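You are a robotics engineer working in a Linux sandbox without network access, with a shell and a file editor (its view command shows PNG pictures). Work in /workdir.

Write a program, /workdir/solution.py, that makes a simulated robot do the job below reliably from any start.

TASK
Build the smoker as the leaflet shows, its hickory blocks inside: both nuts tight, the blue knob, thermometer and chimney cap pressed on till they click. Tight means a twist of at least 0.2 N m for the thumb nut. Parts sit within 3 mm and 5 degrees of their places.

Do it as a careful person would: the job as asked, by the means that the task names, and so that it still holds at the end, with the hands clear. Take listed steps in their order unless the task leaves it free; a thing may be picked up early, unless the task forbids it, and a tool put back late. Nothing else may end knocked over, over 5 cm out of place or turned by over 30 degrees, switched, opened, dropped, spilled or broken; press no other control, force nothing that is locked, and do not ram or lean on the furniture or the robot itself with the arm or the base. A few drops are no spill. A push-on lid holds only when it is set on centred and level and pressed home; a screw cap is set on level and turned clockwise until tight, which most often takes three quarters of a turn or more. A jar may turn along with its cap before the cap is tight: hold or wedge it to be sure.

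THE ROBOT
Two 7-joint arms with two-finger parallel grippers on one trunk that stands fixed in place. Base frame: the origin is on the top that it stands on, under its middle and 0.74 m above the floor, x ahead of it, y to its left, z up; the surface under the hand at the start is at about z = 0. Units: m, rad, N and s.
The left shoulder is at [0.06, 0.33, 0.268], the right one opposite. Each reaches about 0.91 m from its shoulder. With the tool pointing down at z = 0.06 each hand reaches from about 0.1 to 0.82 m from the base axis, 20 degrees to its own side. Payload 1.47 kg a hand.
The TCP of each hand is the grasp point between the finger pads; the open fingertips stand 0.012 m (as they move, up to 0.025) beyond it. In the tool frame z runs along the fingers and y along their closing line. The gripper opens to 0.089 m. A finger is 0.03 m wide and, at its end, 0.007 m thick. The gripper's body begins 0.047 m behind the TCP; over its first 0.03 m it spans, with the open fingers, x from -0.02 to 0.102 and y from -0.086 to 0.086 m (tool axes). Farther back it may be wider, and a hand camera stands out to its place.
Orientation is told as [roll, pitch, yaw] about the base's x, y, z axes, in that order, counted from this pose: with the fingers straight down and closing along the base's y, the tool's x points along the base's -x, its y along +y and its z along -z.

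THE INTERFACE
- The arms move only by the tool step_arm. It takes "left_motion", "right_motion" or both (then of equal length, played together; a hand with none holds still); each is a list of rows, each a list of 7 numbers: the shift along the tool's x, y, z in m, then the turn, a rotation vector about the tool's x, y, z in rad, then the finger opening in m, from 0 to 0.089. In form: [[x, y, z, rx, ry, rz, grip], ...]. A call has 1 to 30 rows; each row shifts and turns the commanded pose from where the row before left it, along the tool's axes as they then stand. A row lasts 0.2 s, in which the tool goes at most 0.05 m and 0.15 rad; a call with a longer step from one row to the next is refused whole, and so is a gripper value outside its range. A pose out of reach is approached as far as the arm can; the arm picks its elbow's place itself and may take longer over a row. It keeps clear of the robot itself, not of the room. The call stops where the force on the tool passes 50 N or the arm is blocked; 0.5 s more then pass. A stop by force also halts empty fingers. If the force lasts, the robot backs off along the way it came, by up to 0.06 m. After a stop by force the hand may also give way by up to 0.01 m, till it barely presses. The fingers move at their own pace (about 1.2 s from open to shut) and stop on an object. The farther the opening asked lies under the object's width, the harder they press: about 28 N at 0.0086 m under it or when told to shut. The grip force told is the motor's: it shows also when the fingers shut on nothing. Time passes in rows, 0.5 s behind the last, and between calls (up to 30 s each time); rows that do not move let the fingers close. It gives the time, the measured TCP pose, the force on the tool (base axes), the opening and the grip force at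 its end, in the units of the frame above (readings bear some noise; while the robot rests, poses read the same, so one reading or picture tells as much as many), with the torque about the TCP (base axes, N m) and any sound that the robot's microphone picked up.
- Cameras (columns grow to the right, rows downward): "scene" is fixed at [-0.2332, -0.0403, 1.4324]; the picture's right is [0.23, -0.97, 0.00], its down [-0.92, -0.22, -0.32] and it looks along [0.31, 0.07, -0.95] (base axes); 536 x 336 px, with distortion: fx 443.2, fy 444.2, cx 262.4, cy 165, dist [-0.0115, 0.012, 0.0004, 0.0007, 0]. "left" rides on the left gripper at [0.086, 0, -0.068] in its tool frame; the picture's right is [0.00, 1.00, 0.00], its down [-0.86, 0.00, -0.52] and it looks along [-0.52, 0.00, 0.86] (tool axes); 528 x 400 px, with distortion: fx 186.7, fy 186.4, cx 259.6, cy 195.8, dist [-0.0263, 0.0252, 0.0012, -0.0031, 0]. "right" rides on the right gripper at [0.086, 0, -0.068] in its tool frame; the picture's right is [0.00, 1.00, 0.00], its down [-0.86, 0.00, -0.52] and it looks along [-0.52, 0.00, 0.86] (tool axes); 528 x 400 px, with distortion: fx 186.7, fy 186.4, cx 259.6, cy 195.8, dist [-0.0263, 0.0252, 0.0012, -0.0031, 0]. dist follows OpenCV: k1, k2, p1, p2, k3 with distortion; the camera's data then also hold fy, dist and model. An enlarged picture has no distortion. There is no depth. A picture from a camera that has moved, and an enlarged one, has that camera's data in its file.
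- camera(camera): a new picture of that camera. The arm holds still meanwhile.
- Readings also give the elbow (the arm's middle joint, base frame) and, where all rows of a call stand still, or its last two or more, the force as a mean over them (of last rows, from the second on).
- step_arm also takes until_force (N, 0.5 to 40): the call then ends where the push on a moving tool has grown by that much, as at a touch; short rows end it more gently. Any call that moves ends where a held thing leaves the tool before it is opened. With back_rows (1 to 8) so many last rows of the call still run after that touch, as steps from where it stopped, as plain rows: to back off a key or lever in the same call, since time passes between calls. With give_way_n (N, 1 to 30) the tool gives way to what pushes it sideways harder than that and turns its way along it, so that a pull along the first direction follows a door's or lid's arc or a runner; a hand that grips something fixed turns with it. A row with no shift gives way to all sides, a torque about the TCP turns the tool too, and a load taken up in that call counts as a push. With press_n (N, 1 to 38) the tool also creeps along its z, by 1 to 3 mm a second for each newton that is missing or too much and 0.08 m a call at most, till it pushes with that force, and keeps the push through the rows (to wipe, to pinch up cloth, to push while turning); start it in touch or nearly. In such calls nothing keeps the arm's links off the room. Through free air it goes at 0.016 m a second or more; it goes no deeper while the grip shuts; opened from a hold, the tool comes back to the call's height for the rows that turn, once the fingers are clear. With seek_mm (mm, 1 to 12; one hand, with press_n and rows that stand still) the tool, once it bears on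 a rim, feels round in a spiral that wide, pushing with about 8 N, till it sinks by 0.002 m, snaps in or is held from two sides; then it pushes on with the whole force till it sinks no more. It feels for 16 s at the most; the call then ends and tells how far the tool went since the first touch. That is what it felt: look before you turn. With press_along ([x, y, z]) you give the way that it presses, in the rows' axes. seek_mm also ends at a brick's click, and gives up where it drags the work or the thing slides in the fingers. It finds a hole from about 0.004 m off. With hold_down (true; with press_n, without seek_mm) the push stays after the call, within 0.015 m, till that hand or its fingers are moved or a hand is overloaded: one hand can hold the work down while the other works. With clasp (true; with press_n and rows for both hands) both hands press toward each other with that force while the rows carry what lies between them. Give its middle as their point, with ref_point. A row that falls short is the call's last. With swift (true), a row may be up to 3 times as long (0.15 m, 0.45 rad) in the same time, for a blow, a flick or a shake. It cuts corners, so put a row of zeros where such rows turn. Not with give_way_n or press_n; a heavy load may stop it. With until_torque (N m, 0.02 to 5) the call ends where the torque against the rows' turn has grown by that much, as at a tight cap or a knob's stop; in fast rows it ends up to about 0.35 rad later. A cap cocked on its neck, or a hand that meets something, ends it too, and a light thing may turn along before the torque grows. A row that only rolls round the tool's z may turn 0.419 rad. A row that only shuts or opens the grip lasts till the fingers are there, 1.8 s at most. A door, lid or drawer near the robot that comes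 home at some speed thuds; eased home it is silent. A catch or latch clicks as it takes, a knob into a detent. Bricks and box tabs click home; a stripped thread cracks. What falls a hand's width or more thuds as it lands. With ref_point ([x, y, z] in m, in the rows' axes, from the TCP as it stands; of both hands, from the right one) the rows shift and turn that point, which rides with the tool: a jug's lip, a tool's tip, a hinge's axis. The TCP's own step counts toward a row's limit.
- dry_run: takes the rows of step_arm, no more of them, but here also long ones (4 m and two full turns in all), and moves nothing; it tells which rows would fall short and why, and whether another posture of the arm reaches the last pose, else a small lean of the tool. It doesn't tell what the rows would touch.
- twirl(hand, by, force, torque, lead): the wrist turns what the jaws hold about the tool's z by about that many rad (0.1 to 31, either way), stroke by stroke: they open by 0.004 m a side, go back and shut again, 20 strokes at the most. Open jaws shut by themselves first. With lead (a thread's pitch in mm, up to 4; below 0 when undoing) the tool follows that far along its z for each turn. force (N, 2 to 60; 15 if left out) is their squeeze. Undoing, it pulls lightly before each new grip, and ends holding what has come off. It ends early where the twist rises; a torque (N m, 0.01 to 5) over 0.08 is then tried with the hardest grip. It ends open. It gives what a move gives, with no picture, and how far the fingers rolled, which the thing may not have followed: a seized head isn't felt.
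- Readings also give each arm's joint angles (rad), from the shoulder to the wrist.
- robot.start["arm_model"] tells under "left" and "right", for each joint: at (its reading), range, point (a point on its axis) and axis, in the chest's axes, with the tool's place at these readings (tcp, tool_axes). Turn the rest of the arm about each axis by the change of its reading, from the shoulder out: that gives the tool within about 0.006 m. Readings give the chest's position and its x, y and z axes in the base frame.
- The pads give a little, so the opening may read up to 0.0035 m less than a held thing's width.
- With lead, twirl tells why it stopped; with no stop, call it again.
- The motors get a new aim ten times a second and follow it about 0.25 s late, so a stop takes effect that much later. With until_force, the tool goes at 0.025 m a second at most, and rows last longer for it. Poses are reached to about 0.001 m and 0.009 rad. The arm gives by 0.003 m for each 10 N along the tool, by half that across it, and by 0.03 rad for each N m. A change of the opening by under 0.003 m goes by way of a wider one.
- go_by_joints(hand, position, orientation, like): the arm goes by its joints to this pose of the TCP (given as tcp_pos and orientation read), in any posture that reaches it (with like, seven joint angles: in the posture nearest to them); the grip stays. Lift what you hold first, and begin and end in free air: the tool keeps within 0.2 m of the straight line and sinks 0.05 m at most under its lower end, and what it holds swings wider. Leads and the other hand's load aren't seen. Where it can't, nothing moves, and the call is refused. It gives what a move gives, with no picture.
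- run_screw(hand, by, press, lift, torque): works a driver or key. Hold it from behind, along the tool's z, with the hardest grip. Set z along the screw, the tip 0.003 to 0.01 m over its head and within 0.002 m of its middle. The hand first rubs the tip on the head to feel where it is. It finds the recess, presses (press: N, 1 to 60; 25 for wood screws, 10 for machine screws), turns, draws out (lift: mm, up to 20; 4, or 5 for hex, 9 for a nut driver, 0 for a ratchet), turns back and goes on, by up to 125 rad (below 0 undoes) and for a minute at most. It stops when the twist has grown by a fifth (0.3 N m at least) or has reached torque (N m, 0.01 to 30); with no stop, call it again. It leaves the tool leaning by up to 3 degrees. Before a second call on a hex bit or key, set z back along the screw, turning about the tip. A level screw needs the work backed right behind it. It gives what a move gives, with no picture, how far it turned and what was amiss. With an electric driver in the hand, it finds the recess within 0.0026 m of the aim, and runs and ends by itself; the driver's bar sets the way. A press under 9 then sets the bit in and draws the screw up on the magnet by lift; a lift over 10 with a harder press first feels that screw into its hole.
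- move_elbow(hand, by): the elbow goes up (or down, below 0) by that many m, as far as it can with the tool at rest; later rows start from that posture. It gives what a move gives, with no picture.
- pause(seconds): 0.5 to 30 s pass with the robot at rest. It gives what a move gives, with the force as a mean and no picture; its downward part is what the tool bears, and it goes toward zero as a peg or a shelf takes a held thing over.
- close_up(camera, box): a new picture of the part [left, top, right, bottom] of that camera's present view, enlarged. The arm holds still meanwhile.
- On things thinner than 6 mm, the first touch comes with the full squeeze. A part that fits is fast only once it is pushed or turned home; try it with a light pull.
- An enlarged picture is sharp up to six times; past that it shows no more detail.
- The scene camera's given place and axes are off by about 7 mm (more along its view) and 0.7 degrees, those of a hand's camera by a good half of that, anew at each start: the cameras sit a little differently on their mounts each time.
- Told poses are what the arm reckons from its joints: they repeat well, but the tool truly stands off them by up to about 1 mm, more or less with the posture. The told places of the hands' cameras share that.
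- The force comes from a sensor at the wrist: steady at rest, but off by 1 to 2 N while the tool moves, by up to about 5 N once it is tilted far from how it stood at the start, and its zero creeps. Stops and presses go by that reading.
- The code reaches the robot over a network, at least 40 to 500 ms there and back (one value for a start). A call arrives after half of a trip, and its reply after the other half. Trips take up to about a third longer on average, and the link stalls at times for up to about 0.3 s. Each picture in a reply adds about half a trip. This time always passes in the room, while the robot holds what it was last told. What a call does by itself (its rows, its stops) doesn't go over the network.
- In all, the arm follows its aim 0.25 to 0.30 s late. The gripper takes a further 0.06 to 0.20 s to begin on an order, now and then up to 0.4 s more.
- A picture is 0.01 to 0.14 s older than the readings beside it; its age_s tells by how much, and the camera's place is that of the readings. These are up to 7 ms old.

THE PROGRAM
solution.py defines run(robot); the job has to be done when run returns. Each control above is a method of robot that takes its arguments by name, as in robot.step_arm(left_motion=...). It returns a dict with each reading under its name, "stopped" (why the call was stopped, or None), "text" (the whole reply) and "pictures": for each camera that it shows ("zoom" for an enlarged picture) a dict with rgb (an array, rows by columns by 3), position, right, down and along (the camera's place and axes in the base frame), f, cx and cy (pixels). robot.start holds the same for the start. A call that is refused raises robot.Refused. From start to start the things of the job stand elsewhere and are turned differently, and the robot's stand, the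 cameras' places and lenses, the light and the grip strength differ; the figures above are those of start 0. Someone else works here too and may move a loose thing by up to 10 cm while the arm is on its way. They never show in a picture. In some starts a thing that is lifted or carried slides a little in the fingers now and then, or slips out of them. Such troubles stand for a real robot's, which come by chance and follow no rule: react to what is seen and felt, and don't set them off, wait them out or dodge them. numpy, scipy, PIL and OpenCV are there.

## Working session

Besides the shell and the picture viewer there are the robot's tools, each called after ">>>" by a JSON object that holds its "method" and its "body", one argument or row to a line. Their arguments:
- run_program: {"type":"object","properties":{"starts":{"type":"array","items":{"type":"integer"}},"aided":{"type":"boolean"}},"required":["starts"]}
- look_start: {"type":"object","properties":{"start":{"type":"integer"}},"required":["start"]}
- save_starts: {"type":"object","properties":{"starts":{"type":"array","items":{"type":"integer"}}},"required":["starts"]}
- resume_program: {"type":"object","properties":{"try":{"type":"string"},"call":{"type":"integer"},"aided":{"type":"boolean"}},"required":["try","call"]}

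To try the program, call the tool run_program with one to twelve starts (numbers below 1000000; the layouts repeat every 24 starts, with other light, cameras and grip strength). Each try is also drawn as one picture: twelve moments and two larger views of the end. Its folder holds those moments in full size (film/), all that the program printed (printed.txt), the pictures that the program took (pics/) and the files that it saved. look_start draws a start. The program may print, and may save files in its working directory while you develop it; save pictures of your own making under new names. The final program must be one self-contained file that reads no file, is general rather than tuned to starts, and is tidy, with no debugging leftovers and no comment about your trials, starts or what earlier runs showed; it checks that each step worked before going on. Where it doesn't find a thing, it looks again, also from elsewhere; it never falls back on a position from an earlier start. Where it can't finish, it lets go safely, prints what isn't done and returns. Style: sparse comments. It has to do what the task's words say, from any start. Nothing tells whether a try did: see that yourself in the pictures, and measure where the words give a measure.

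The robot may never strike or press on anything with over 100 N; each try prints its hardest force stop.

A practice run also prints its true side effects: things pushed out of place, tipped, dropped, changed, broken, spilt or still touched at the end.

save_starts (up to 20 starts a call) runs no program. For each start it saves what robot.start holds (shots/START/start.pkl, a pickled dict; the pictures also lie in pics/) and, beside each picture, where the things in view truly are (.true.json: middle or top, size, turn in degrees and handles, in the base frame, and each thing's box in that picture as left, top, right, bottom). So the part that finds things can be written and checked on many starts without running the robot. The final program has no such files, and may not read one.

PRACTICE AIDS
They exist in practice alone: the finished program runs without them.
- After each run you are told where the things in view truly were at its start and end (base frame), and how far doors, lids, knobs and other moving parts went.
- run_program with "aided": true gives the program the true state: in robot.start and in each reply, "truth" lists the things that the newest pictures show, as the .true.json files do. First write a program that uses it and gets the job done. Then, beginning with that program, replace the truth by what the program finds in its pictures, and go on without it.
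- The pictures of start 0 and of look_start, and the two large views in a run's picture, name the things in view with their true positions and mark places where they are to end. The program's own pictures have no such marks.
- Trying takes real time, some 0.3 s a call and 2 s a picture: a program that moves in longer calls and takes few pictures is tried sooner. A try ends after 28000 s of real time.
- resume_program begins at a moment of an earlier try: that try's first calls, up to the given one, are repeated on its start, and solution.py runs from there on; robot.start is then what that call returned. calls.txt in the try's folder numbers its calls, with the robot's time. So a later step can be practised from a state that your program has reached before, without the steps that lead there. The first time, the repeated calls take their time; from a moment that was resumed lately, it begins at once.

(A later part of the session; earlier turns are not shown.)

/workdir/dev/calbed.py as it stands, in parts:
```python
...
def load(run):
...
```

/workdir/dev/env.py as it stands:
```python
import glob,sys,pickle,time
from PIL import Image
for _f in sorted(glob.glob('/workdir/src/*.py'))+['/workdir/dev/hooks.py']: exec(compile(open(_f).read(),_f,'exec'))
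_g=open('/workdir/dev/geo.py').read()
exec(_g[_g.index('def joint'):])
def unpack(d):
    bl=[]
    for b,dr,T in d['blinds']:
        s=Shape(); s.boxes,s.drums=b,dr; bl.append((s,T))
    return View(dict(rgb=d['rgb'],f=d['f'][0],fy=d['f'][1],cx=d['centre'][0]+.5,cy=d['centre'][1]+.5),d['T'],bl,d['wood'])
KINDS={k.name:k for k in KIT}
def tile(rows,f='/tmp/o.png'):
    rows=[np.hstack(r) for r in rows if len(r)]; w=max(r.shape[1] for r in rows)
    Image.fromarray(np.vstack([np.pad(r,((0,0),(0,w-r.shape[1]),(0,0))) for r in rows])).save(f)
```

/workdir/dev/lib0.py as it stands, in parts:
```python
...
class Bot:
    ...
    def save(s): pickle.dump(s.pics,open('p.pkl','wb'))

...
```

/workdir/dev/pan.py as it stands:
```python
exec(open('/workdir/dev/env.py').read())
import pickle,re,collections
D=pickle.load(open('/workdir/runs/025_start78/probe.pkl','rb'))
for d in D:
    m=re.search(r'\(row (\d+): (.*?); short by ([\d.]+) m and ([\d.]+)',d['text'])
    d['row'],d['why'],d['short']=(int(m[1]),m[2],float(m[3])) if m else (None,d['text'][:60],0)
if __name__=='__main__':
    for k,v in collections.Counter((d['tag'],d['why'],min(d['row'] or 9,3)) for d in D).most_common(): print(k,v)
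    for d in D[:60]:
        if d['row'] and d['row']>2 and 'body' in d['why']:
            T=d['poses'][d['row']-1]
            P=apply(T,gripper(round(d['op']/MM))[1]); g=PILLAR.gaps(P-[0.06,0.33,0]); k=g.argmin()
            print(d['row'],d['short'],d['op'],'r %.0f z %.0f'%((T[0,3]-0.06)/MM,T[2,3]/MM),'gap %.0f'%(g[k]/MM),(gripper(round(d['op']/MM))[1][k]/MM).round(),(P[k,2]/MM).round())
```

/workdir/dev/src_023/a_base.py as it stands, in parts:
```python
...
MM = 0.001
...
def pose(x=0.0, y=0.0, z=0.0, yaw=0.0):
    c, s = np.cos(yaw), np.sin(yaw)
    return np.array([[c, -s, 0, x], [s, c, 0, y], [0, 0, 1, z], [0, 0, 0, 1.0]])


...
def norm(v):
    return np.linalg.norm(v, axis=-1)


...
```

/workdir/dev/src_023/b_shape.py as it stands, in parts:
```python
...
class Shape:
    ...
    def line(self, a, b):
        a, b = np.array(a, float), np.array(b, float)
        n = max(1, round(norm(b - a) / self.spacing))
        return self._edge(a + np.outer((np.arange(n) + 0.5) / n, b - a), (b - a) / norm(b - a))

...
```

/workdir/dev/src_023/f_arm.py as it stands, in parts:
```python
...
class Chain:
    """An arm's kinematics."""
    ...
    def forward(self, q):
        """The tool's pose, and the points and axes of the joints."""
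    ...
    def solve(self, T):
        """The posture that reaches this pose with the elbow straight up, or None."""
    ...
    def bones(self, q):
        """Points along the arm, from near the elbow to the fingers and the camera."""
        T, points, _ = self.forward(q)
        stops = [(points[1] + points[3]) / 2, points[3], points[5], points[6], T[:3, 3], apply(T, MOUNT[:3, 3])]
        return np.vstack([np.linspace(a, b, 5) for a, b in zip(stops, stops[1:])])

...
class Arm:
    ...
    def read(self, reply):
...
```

```bash
cd /workdir && cat > dev/pan3.py <<'E'
__name__='x'
exec(open('/workdir/dev/pan.py').read())
def bound(d):
    T=d['poses'][d['row']-1]; u=(d['poses'][d['row']-2]-T)[:3,3]; return pose(*(u/norm(u)*d['short']))@T
sel=lambda tag,w:[d for d in D if d['tag']==tag and w in d['why'] and d['row']>2]
own=np.array([bound(d) for d in sel('own','body')]); mast=np.array([bound(d) for d in sel('mast','body')]); oth=np.array([bound(d) for d in sel('other','other')]); ob=np.array([bound(d) for d in sel('other','body')])
def W(Ts,v):
    P=np.array([[0,v[0],v[1]],[0,-v[0],v[1]],[v[2],0,v[3]],[0,0,v[4]]]); r=np.array([0,0,v[5],v[6]])
    return np.einsum('nij,kj->nki',Ts[:,:3,:3],P)+Ts[:,None,:3,3],r
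def pil(Ts,v):
    w,r=W(Ts,v); w=w-[0.06,0.33,0]
    return np.c_[norm(w[...,:2])-r-v[7],norm(w-[v[10],0,v[8]])-r-v[9]]
def ms(Ts,v):
    w,r=W(Ts,v); return norm(w[...,:2]-[v[11],0])-r-v[12]
v0=np.array([44,-3,87,-93,-110,6,0,92,60,110,0,-75,110])*MM
s=least_squares(lambda v:np.r_[pil(own,v).min(1),0.3*ms(mast,v).min(1)],v0,loss='soft_l1',f_scale=0.002); v=s.x
print((v/MM).round(1))
pc=lambda e:np.percentile(e/MM,[0,5,25,50,75,95,99,100]).round(1)
print('own',pc(pil(own,v).min(1)),np.bincount(pil(own,v).argmin(1)))
print('mast',pc(ms(mast,v).min(1)),np.bincount(ms(mast,v).argmin(1)))
print('other',pc(pil(oth,v).min(1))); print('otherbody',pc(np.minimum(pil(ob,v).min(1),ms(ob,v).min(1))))
first=pickle.load(open('/workdir/runs/023_start78/first.pkl','rb'))
ch={s:Chain(first['arm_model'][s],pose(z=0.268)) for s in ('left','right')}
e=ms(mast,v).min(1)
for k in np.argsort(-e)[:25]:
    T=mast[k]; q=ch['left'].solve(T)
    if q is None: continue
    b=ch['left'].bones(q); dd=norm(b[:,:2]-[v[11],0]); j=dd[:17].argmin()
    print(round(e[k]/MM),(T[:3,3]/MM).round(),T[:3,2].round(2),j,(dd[j]/MM).round(),(b[j]/MM).round())
ql=sel('other','other')[0]['q'][1]; print(ql); bl=ch['left'].forward(ql)[1]; print(bl)
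for T in oth[:50]:
    q=ch['right'].solve(T)
    if q is None: continue
    b=ch['right'].bones(q); w,r=W(T[None],v)
    print(round(pil(T[None],v).min()/MM),(T[:3,3]/MM).round(),T[:3,2].round(2),(norm(b[[10,15,17],:2]-[0.06,0.33])/MM).round(),(b[[10,15]]/MM).round().tolist(),(w[0,2]/MM).round())
E
python3 dev/pan3.py
```

```text
[  43.8   -4.5   91.1  -72.  -367.2  -11.3    7.9   92.8   64.    98.8    7.1    6.9   41.4]
own [-10.3  -4.   -1.7  -0.1   1.7   4.3   6.5  32.5] [36 23 20  0 84 96  1]
mast [-35.6 -28.3 -12.7   0.4   8.7  27.3  68.6  82.6] [34 37 20 17]
other [-38.   -4.6  17.7  30.2  53.9  72.8  87.4  95.2]
otherbody [-13.5 -12.2  -5.2   1.    9.   14.9  29.3  33.3]
34 [ 59. 105.  65.] [ 0.55  0.03 -0.83] 16 103.0 [ -4. 102. 159.]
29 [ 30. 108.  50.] [ 0.23 -0.08 -0.97] 16 117.0 [  5. 117. 160.]
28 [ -6. 110.  44.] [-0.46  0.01 -0.89] 16 115.0 [ 46. 109. 143.]
27 [83. 49. 23.] [-0.32  0.06 -0.95] 16 120.0 [119.  42. 130.]
27 [64. 84. 12.] [-0. -0. -1.] 16 101.0 [ 64.  84. 124.]
26 [79. 70. 32.] [-0.45 -0.24 -0.86] 16 156.0 [129.  97. 129.]
24 [93. 20. 28.] [-0.01  0.02 -1.  ] 16 90.0 [ 95.  17. 140.]
22 [59. 87. 72.] [-0.23  0.47 -0.85] 16 85.0 [ 85.  34. 168.]
22 [  6. 104.  70.] [-0.38 -0.02 -0.92] 16 114.0 [ 49. 106. 174.]
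22 [68. 41. 70.] [-0.06  0.32 -0.95] 16 67.0 [ 74.   6. 176.]
22 [86. 21. 36.] [-0.01  0.02 -1.  ] 16 82.0 [ 87.  19. 148.]
21 [79. 38. 45.] [-0.48  0.04 -0.88] 16 130.0 [132.  34. 143.]
20 [ 25. 120.  93.] [-0.08  0.46 -0.88] 14 59.0 [ 37.  51. 225.]
18 [ 19. 100. 232.] [ 0.21  0.19 -0.96] 14 75.0 [-13.  72. 376.]
18 [  2.  95. 227.] [ 0.05 -0.   -1.  ] 16 96.0 [ -3.  95. 339.]
17 [ -2. 129.  75.] [-0.  0. -1.] 14 128.0 [ -2. 128. 225.]
15 [57. 42. 53.] [ 0.04 -0.03 -1.  ] 14 64.0 [ 51.  47. 202.]
13 [131. 100.  11.] [ 0.24  0.13 -0.96] 14 119.0 [ 95.  80. 155.]
13 [  7. 121.  17.] [-0.21  0.04 -0.98] 16 118.0 [ 30. 116. 127.]
13 [ 64.  19. 144.] [ 0.3   0.36 -0.88] 9 3.0 [  6.  -3. 395.]
12 [105.  54.  12.] [-0.01 -0.01 -1.  ] 16 114.0 [107.  55. 124.]
11 [ 11.  96. 215.] [ 0.21  0.26 -0.94] 14 63.0 [-20.  57. 356.]
10 [ 78.  63. 118.] [ 0.35 -0.18 -0.92] 16 89.0 [ 39.  83. 221.]
[-1.15 -0.27 -0.04  2.06 -0.01  1.35  0.01]
[[0.06 0.33 0.27]
 [0.06 0.33 0.27]
 [0.03 0.26 0.55]
 [0.05 0.31 0.56]
 [0.18 0.63 0.57]
 [0.18 0.63 0.57]
 [0.21 0.7  0.47]]
43 [143. 142.  90.] [ 0.26 -0.12 -0.96] [233. 175. 190.] [[89.0, 98.0, 339.0], [104.0, 160.0, 233.0]] [179.  82. 183.]
8 [102. 201. 170.] [-0.08  0.45 -0.89] [304. 204. 170.] [[89.0, 28.0, 361.0], [115.0, 133.0, 303.0]] [199. 174. 228.]
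24 [148. 222.  91.] [ 0.35  0.15 -0.92] [216. 135. 134.] [[91.0, 116.0, 320.0], [95.0, 200.0, 230.0]] [140. 122. 150.]
54 [230. 255.  11.] [ 0.05  0.03 -1.  ] [210. 181. 184.] [[201.0, 174.0, 254.0], [223.0, 251.0, 160.0]] [207. 342.  84.]
15 [203. 330.  14.] [-0.12  0.13 -0.98] [177. 163. 153.] [[204.0, 227.0, 251.0], [222.0, 310.0, 162.0]] [141. 263.  86.]
52 [244. 215.  25.] [ 0.26  0.03 -0.96] [234. 187. 202.] [[186.0, 132.0, 263.0], [204.0, 211.0, 170.0]] [310. 235. 119.]
24 [168. 203.  31.] [-0.05 -0.02 -1.  ] [219. 169. 168.] [[161.0, 135.0, 280.0], [175.0, 206.0, 181.0]] [110. 137. 108.]
62 [216. 196. 173.] [ 0.28  0.05 -0.96] [240. 183. 193.] [[149.0, 107.0, 406.0], [175.0, 188.0, 316.0]] [223. 278. 254.]
17 [ 56. 205.  72.] [-0.08  0.1  -0.99] [226. 141. 133.] [[66.0, 105.0, 310.0], [68.0, 190.0, 221.0]] [ 90. 112. 133.]
28 [168. 113. 140.] [ 0.47 -0.29 -0.83] [214. 177. 208.] [[62.0, 116.0, 376.0], [97.0, 156.0, 265.0]] [173.  66. 246.]
53 [ 94. 136. 191.] [ 0.05 -0.11 -0.99] [242. 179. 188.] [[79.0, 88.0, 445.0], [86.0, 153.0, 340.0]] [170. 102. 272.]
24 [198. 260.  73.] [-0.11  0.05 -0.99] [205. 172. 163.] [[198.0, 178.0, 318.0], [214.0, 253.0, 222.0]] [292. 286. 136.]
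17 [117. 196. 151.] [-0.61 -0.11 -0.78] [245. 189. 162.] [[238.0, 161.0, 377.0], [209.0, 213.0, 269.0]] [ 89. 218. 262.]
46 [183. 205.  93.] [ 0.02  0.02 -1.  ] [228. 175. 175.] [[162.0, 127.0, 338.0], [180.0, 203.0, 243.0]] [ 90. 201. 163.]
81 [183. 215. 198.] [-0.04  0.3  -0.95] [276. 205. 186.] [[165.0, 75.0, 414.0], [189.0, 171.0, 341.0]] [252. 134. 246.]
25 [169. 225. 166.] [-0.27  0.21 -0.94] [258. 202. 177.] [[195.0, 110.0, 395.0], [209.0, 194.0, 307.0]] [216. 296. 245.]
72 [258. 371.  58.] [-0.    0.07 -1.  ] [184. 201. 202.] [[237.0, 282.0, 300.0], [259.0, 361.0, 208.0]] [339. 323. 127.]
53 [236. 228. 195.] [ 0.1   0.54 -0.84] [309. 244. 221.] [[173.0, 42.0, 363.0], [221.0, 147.0, 320.0]] [147. 227. 270.]
20 [141. 206. 153.] [ 0.4   0.4  -0.82] [281. 185. 162.] [[94.0, 51.0, 354.0], [81.0, 146.0, 276.0]] [ 39. 231. 203.]
5 [156. 194. 138.] [-0.08 -0.02 -1.  ] [226. 172. 169.] [[157.0, 125.0, 387.0], [169.0, 197.0, 287.0]] [ 88. 249. 215.]
28 [190. 175. 142.] [ 0.04  0.   -1.  ] [252. 198. 200.] [[164.0, 100.0, 387.0], [183.0, 175.0, 291.0]] [125. 242. 211.]
50 [189. 248. 129.] [ 0.06  0.44 -0.89] [270. 190. 169.] [[148.0, 75.0, 317.0], [179.0, 182.0, 263.0]] [241. 151. 165.]
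51 [ 66. 110.  60.] [-0.3  -0.33 -0.89] [215. 178. 197.] [[122.0, 124.0, 312.0], [111.0, 160.0, 194.0]] [143.  62. 132.]
23 [161. 197.  40.] [ 0.01 -0.   -1.  ] [224. 166. 167.] [[146.0, 123.0, 287.0], [161.0, 197.0, 190.0]] [242. 238. 112.]
-1 [223. 135.  45.] [ 0.4  -0.26 -0.88] [215. 187. 220.] [[136.0, 129.0, 288.0], [164.0, 174.0, 177.0]] [270. 202. 128.]
-4 [123. 250.  43.] [-0.47 -0.13 -0.88] [187. 146. 121.] [[209.0, 216.0, 284.0], [193.0, 269.0, 174.0]] [185. 172. 103.]
6 [187. 291. 113.] [-0.38  0.08 -0.92] [222. 191. 162.] [[244.0, 205.0, 350.0], [244.0, 279.0, 251.0]] [210. 376. 190.]
29 [127. 182.  53.] [ 0.04 -0.01 -1.  ] [227. 159. 161.] [[113.0, 109.0, 300.0], [122.0, 184.0, 202.0]] [ 37. 206. 121.]
59 [108. 136.  76.] [-0.42 -0.41 -0.81] [202. 172. 181.] [[192.0, 177.0, 317.0], [170.0, 198.0, 197.0]] [204. 202.  82.]
7 [ 65. 216. 197.] [-0.5   0.32 -0.8 ] [264. 181. 145.] [[140.0, 79.0, 403.0], [140.0, 168.0, 317.0]] [135. 123. 206.]
26 [234. 200.  56.] [-0.01 -0.48 -0.88] [177. 186. 199.] [[220.0, 254.0, 309.0], [237.0, 272.0, 188.0]] [151. 266. 104.]
4 [120. 215.  73.] [-0.17  0.09 -0.98] [220. 154. 142.] [[134.0, 123.0, 314.0], [146.0, 202.0, 220.0]] [140. 299. 150.]
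30 [138. 225. 119.] [ 0.08  0.23 -0.97] [242. 154. 142.] [[115.0, 94.0, 341.0], [126.0, 190.0, 264.0]] [209. 160. 184.]
57 [269. 320.  63.] [ 0.15  0.04 -0.99] [185. 188. 199.] [[220.0, 236.0, 302.0], [247.0, 314.0, 211.0]] [293. 401. 142.]
59 [166. 170. 185.] [ 0.41  0.16 -0.9 ] [272. 189. 188.] [[89.0, 59.0, 405.0], [105.0, 146.0, 320.0]] [ 55. 146. 210.]
46 [128. 174. 133.] [-0.02  0.01 -1.  ] [242. 173. 172.] [[121.0, 96.0, 379.0], [131.0, 172.0, 283.0]] [171. 254. 206.]
43 [159. 236. 116.] [ 0.17  0.28 -0.95] [244. 154. 143.] [[125.0, 95.0, 330.0], [133.0, 195.0, 258.0]] [222. 166. 183.]
62 [234. 350.  45.] [-0.05  0.04 -1.  ] [175. 181. 178.] [[223.0, 266.0, 290.0], [241.0, 343.0, 195.0]] [320. 384. 115.]
34 [ 44. 115. 194.] [-0.22 -0.26 -0.94] [224. 176. 195.] [[90.0, 108.0, 447.0], [77.0, 155.0, 334.0]] [ 77.  47. 282.]
55 [129. 157. 179.] [-0.29 -0.05 -0.95] [257. 200. 192.] [[174.0, 100.0, 427.0], [173.0, 165.0, 322.0]] [237. 157. 221.]
62 [ 74. 160. 170.] [-0.08 -0.04 -1.  ] [238. 167. 168.] [[86.0, 94.0, 419.0], [86.0, 165.0, 319.0]] [112.  77. 242.]
-8 [ 59. 208. 158.] [ 0.29  0.33 -0.9 ] [268. 178. 149.] [[30.0, 64.0, 370.0], [16.0, 158.0, 293.0]] [123. 154. 240.]
17 [ 60. 142. 146.] [ 0.19 -0.25 -0.95] [202. 153. 170.] [[24.0, 131.0, 402.0], [32.0, 179.0, 288.0]] [-31. 113. 212.]
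3 [176. 175.  43.] [ 0.25 -0.1  -0.96] [215. 160. 176.] [[123.0, 125.0, 291.0], [138.0, 190.0, 188.0]] [120. 263.  95.]
-13 [ 68. 213. 199.] [ 0.08  0.43 -0.9 ] [292. 182. 150.] [[62.0, 38.0, 389.0], [56.0, 148.0, 334.0]] [151. 197. 280.]
68 [170. 164. 173.] [-0.12 -0.05 -0.99] [254. 204. 201.] [[176.0, 104.0, 425.0], [188.0, 171.0, 322.0]] [268. 181. 234.]
42 [278. 201. 145.] [ 0.38 -0.03 -0.92] [235. 204. 228.] [[186.0, 131.0, 377.0], [221.0, 205.0, 284.0]] [298. 278. 230.]
68 [213. 236.  87.] [-0.04 -0.06 -1.  ] [207. 180. 179.] [[200.0, 177.0, 338.0], [218.0, 245.0, 236.0]] [271. 168. 160.]
40 [ 48. 138.  99.] [-0.08 -0.14 -0.99] [232. 171. 182.] [[62.0, 98.0, 354.0], [59.0, 159.0, 247.0]] [-18. 205. 168.]
72 [160. 180. 141.] [ 0.2   0.06 -0.98] [246. 173. 176.] [[115.0, 90.0, 379.0], [130.0, 172.0, 287.0]] [198. 101. 217.]
```

```bash
cd /workdir && cat >> dev/pan3.py <<'E'
print('=====')
def ms2(Ts,u):
    w,r=W(Ts,np.r_[v[:4],u[5],v[5],u[6]]); a=norm(w[...,:2]-[u[0],0])-r-u[1]; b=norm(w-[u[2],0,u[3]])-r-u[4]
    return np.c_[a,b]
M=np.array([T for T in np.r_[mast,ob] if pil(T[None],v).min()>0.012])
rng=np.random.default_rng(0); out=[]
for t in range(40):
    s=least_squares(lambda u:ms2(M,u).min(1),np.array([-50,90,-30,rng.uniform(0,300),100,-150,0])*MM+rng.normal(0,0.02,7),loss='soft_l1',f_scale=0.002); out.append((s.cost,s.x))
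for c,u in sorted(out,key=lambda o:o[0])[:3]: print((u/MM).round(),pc(ms2(M,u).min(1)),np.bincount(ms2(M,u).argmin(1)))
im=np.full((800,800,3),255,np.uint8)
for T in M:
    w,r=W(T[None],np.r_[v[:4],-0.15,0,0])
    for p,c in zip(w[0],[(255,0,0),(255,0,0),(0,160,0),(0,0,255)]):
        cv2.circle(im,(int(400-2000*p[1]),int(400-2000*p[0])),3,c,-1)
cv2.circle(im,(400,400),3,(0,0,0),-1); cv2.circle(im,(400,550),120,(0,0,0),1); cv2.circle(im,(400,400),200,(0,0,0),1)
Image.fromarray(im).save('/tmp/o.png')
E
python3 dev/pan3.py | sed -n '/=====/,$p'
```

```text
=====
[ -21.   43.    2.   48.   70. -242.   23.] [-41.6 -17.8  -7.5   0.5   4.9  24.  115.9 135.4] [13 19 16 22 18 20  3]
[ -24.   45.    3.   47.   70. -238.   22.] [-39.4 -18.1  -6.7   0.    5.3  25.6 117.7 135.9] [15 18 15 23 18 19  3]
[ -26.   46.    3.   47.   70. -238.   21.] [-38.3 -17.7  -7.1   0.2   4.6  26.3 118.1 136. ] [15 18 16 22 18 19  3]
```

View /tmp/o.png

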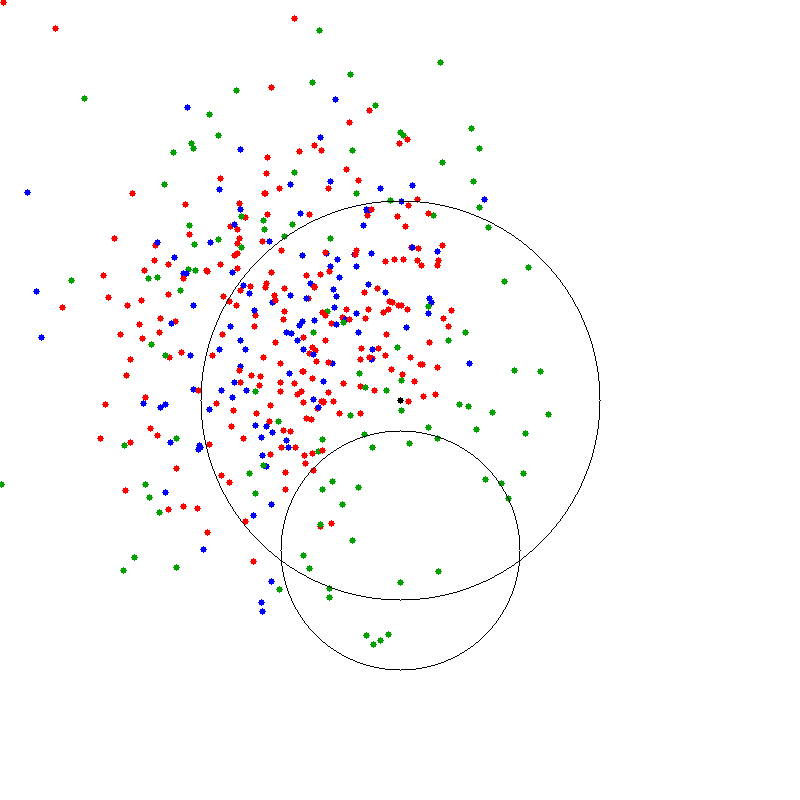

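```bash
cd /workdir && cat >> dev/pan3.py <<'E'
print('#####')
def ms3(Ts,u):
    P=np.array([[0,44,-4],[0,-44,-4],[91,0,-72],[0,0,-60],[0,0,-110],[0,0,-160],[0,0,-210],[0,0,-260]])*MM; r=np.r_[0,0,-0.011,u[0],u[1],u[1],u[2],u[2]]
    w=np.einsum('nij,kj->nki',Ts[:,:3,:3],P)+Ts[:,None,:3,3]
    return np.hstack([norm(w-[c[0],0,c[1]])-r-c[2] for c in u[3:].reshape(-1,3)])
out=[]
for t in range(60):
    s=least_squares(lambda u:ms3(M,u).min(1),np.array([10,10,10,0,50,70,0,268,70,rng.uniform(-150,0),rng.uniform(0,400),70])*MM+rng.normal(0,0.01,12),loss='cauchy',f_scale=0.004); out.append((s.cost,s.x))
for c,u in sorted(out,key=lambda o:o[0])[:4]: print((u/MM).round(),pc(ms3(M,u).min(1)),np.bincount(ms3(M,u).argmin(1)//8))
im=np.full((900,1200,3),255,np.uint8)
for T in M:
    w,r=W(T[None],np.r_[v[:4],-0.15,0,0])
    for p,c in zip(w[0],[(255,0,0),(255,0,0),(0,160,0),(0,0,255)]):
        cv2.circle(im,(int(20+2000*norm(p[:2])),int(850-2000*p[2])),3,c,-1)
        if abs(p[1])<0.06: cv2.circle(im,(int(850+2000*p[0]),int(850-2000*p[2])),3,c,-1)
cv2.line(im,(0,850),(1200,850),(0,0,0)); cv2.line(im,(20,0),(20,900),(0,0,0)); cv2.line(im,(850,0),(850,900),(0,0,0))
Image.fromarray(im).save('/tmp/o.png')
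E
python3 dev/pan3.py | sed -n '/#####/,$p'
```

```text
#####
[ 17.  29.  19.   1.  48.  70. -26. 196.  49. -54. 298.  48.] [-15.1  -9.3  -2.6   0.5   5.5  38.2 116.6 138.8] [41 49 21]
[ 16.  29.  18.   1.  48.  71. -29. 196.  52. -51. 293.  48.] [-15.5  -9.6  -3.5   0.3   5.3  37.6 116.7 139.2] [42 46 23]
[  9.  26.  11.   2.  48.  70. -50. 283.  54. -37. 186.  58.] [-16.   -9.9  -2.7   0.7   6.8  36.4 122.8 139.8] [40 30 41]
[  8.  27.  37.   2.  47.  70. -41. 285.  47. -37. 194.  58.] [-26.2 -11.4  -2.4   0.6   6.1  28.3  98.3 118.2] [40 30 41]
```

View /tmp/o.png

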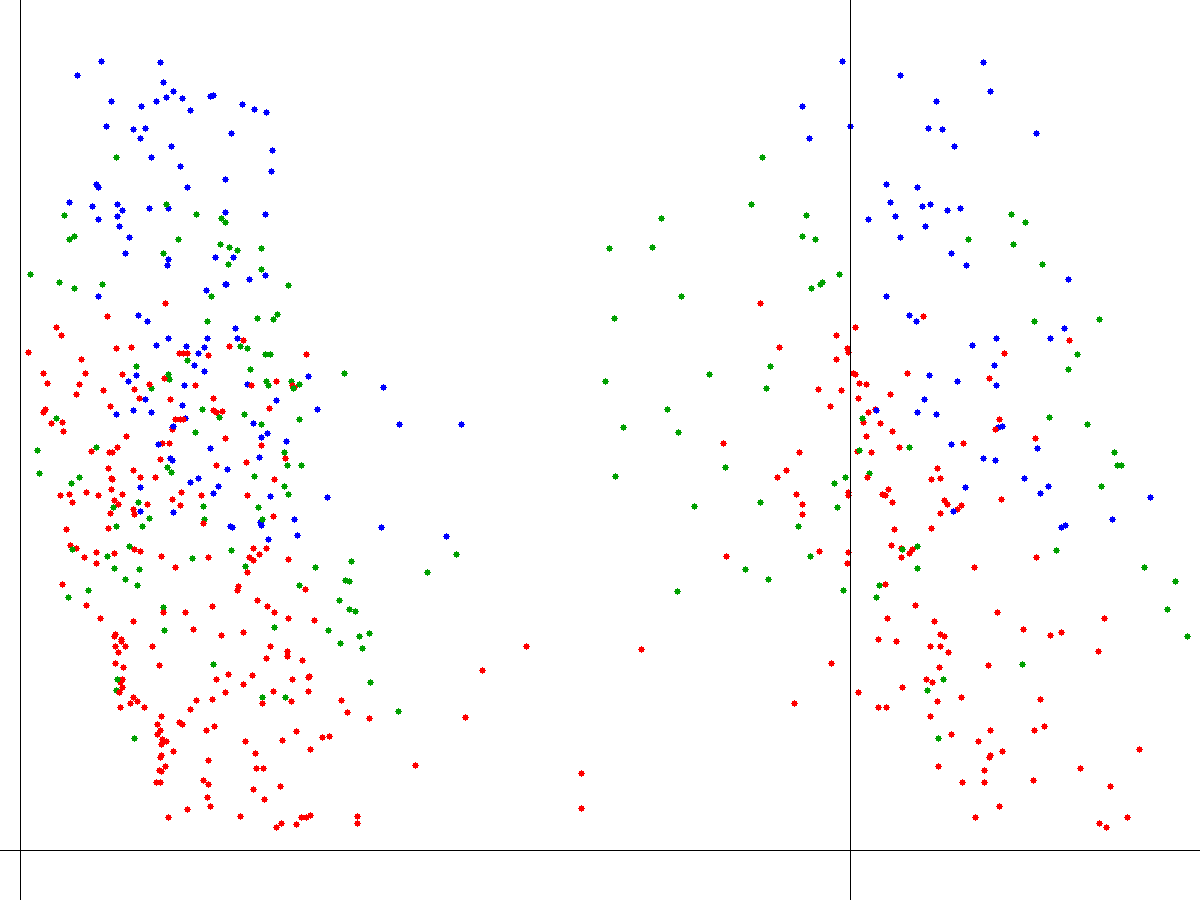

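```bash
cd /workdir && cat dev/opt.txt && grep -n "moved = norm" src/h_job.py && ls runs | tail -12 && for d in runs/0{17,18,19,20,21,23}_start*; do [ -f $d/state00.pkl ] && echo -n "$(( ${d##*start} % 24 )):${d#runs/} "; done
```

```text
{}
315:            moved = norm(apply(fit, shape.points) - apply(T, shape.points)).max()
021_start76
022_start67
023_start100
023_start78
023_start89
023_start90
023_start93
023_start95
023_start97
023_start99
024_start78
025_start78
2:017_start2 5:017_start5 0:018_start48 1:018_start49 3:018_start51 4:018_start52 5:018_start53 6:018_start54 7:019_start55 8:019_start56 9:019_start57 10:019_start58 11:019_start59 12:019_start60 13:019_start61 14:019_start62 15:019_start63 16:019_start64 17:021_start65 18:021_start66 19:021_start67 20:021_start68 21:021_start69 22:021_start70 23:021_start71 0:021_start72 1:021_start73 2:021_start74 3:021_start75 4:021_start76 4:023_start100 6:023_start78 17:023_start89 18:023_start90 21:023_start93 23:023_start95 1:023_start97 3:023_start99 
```

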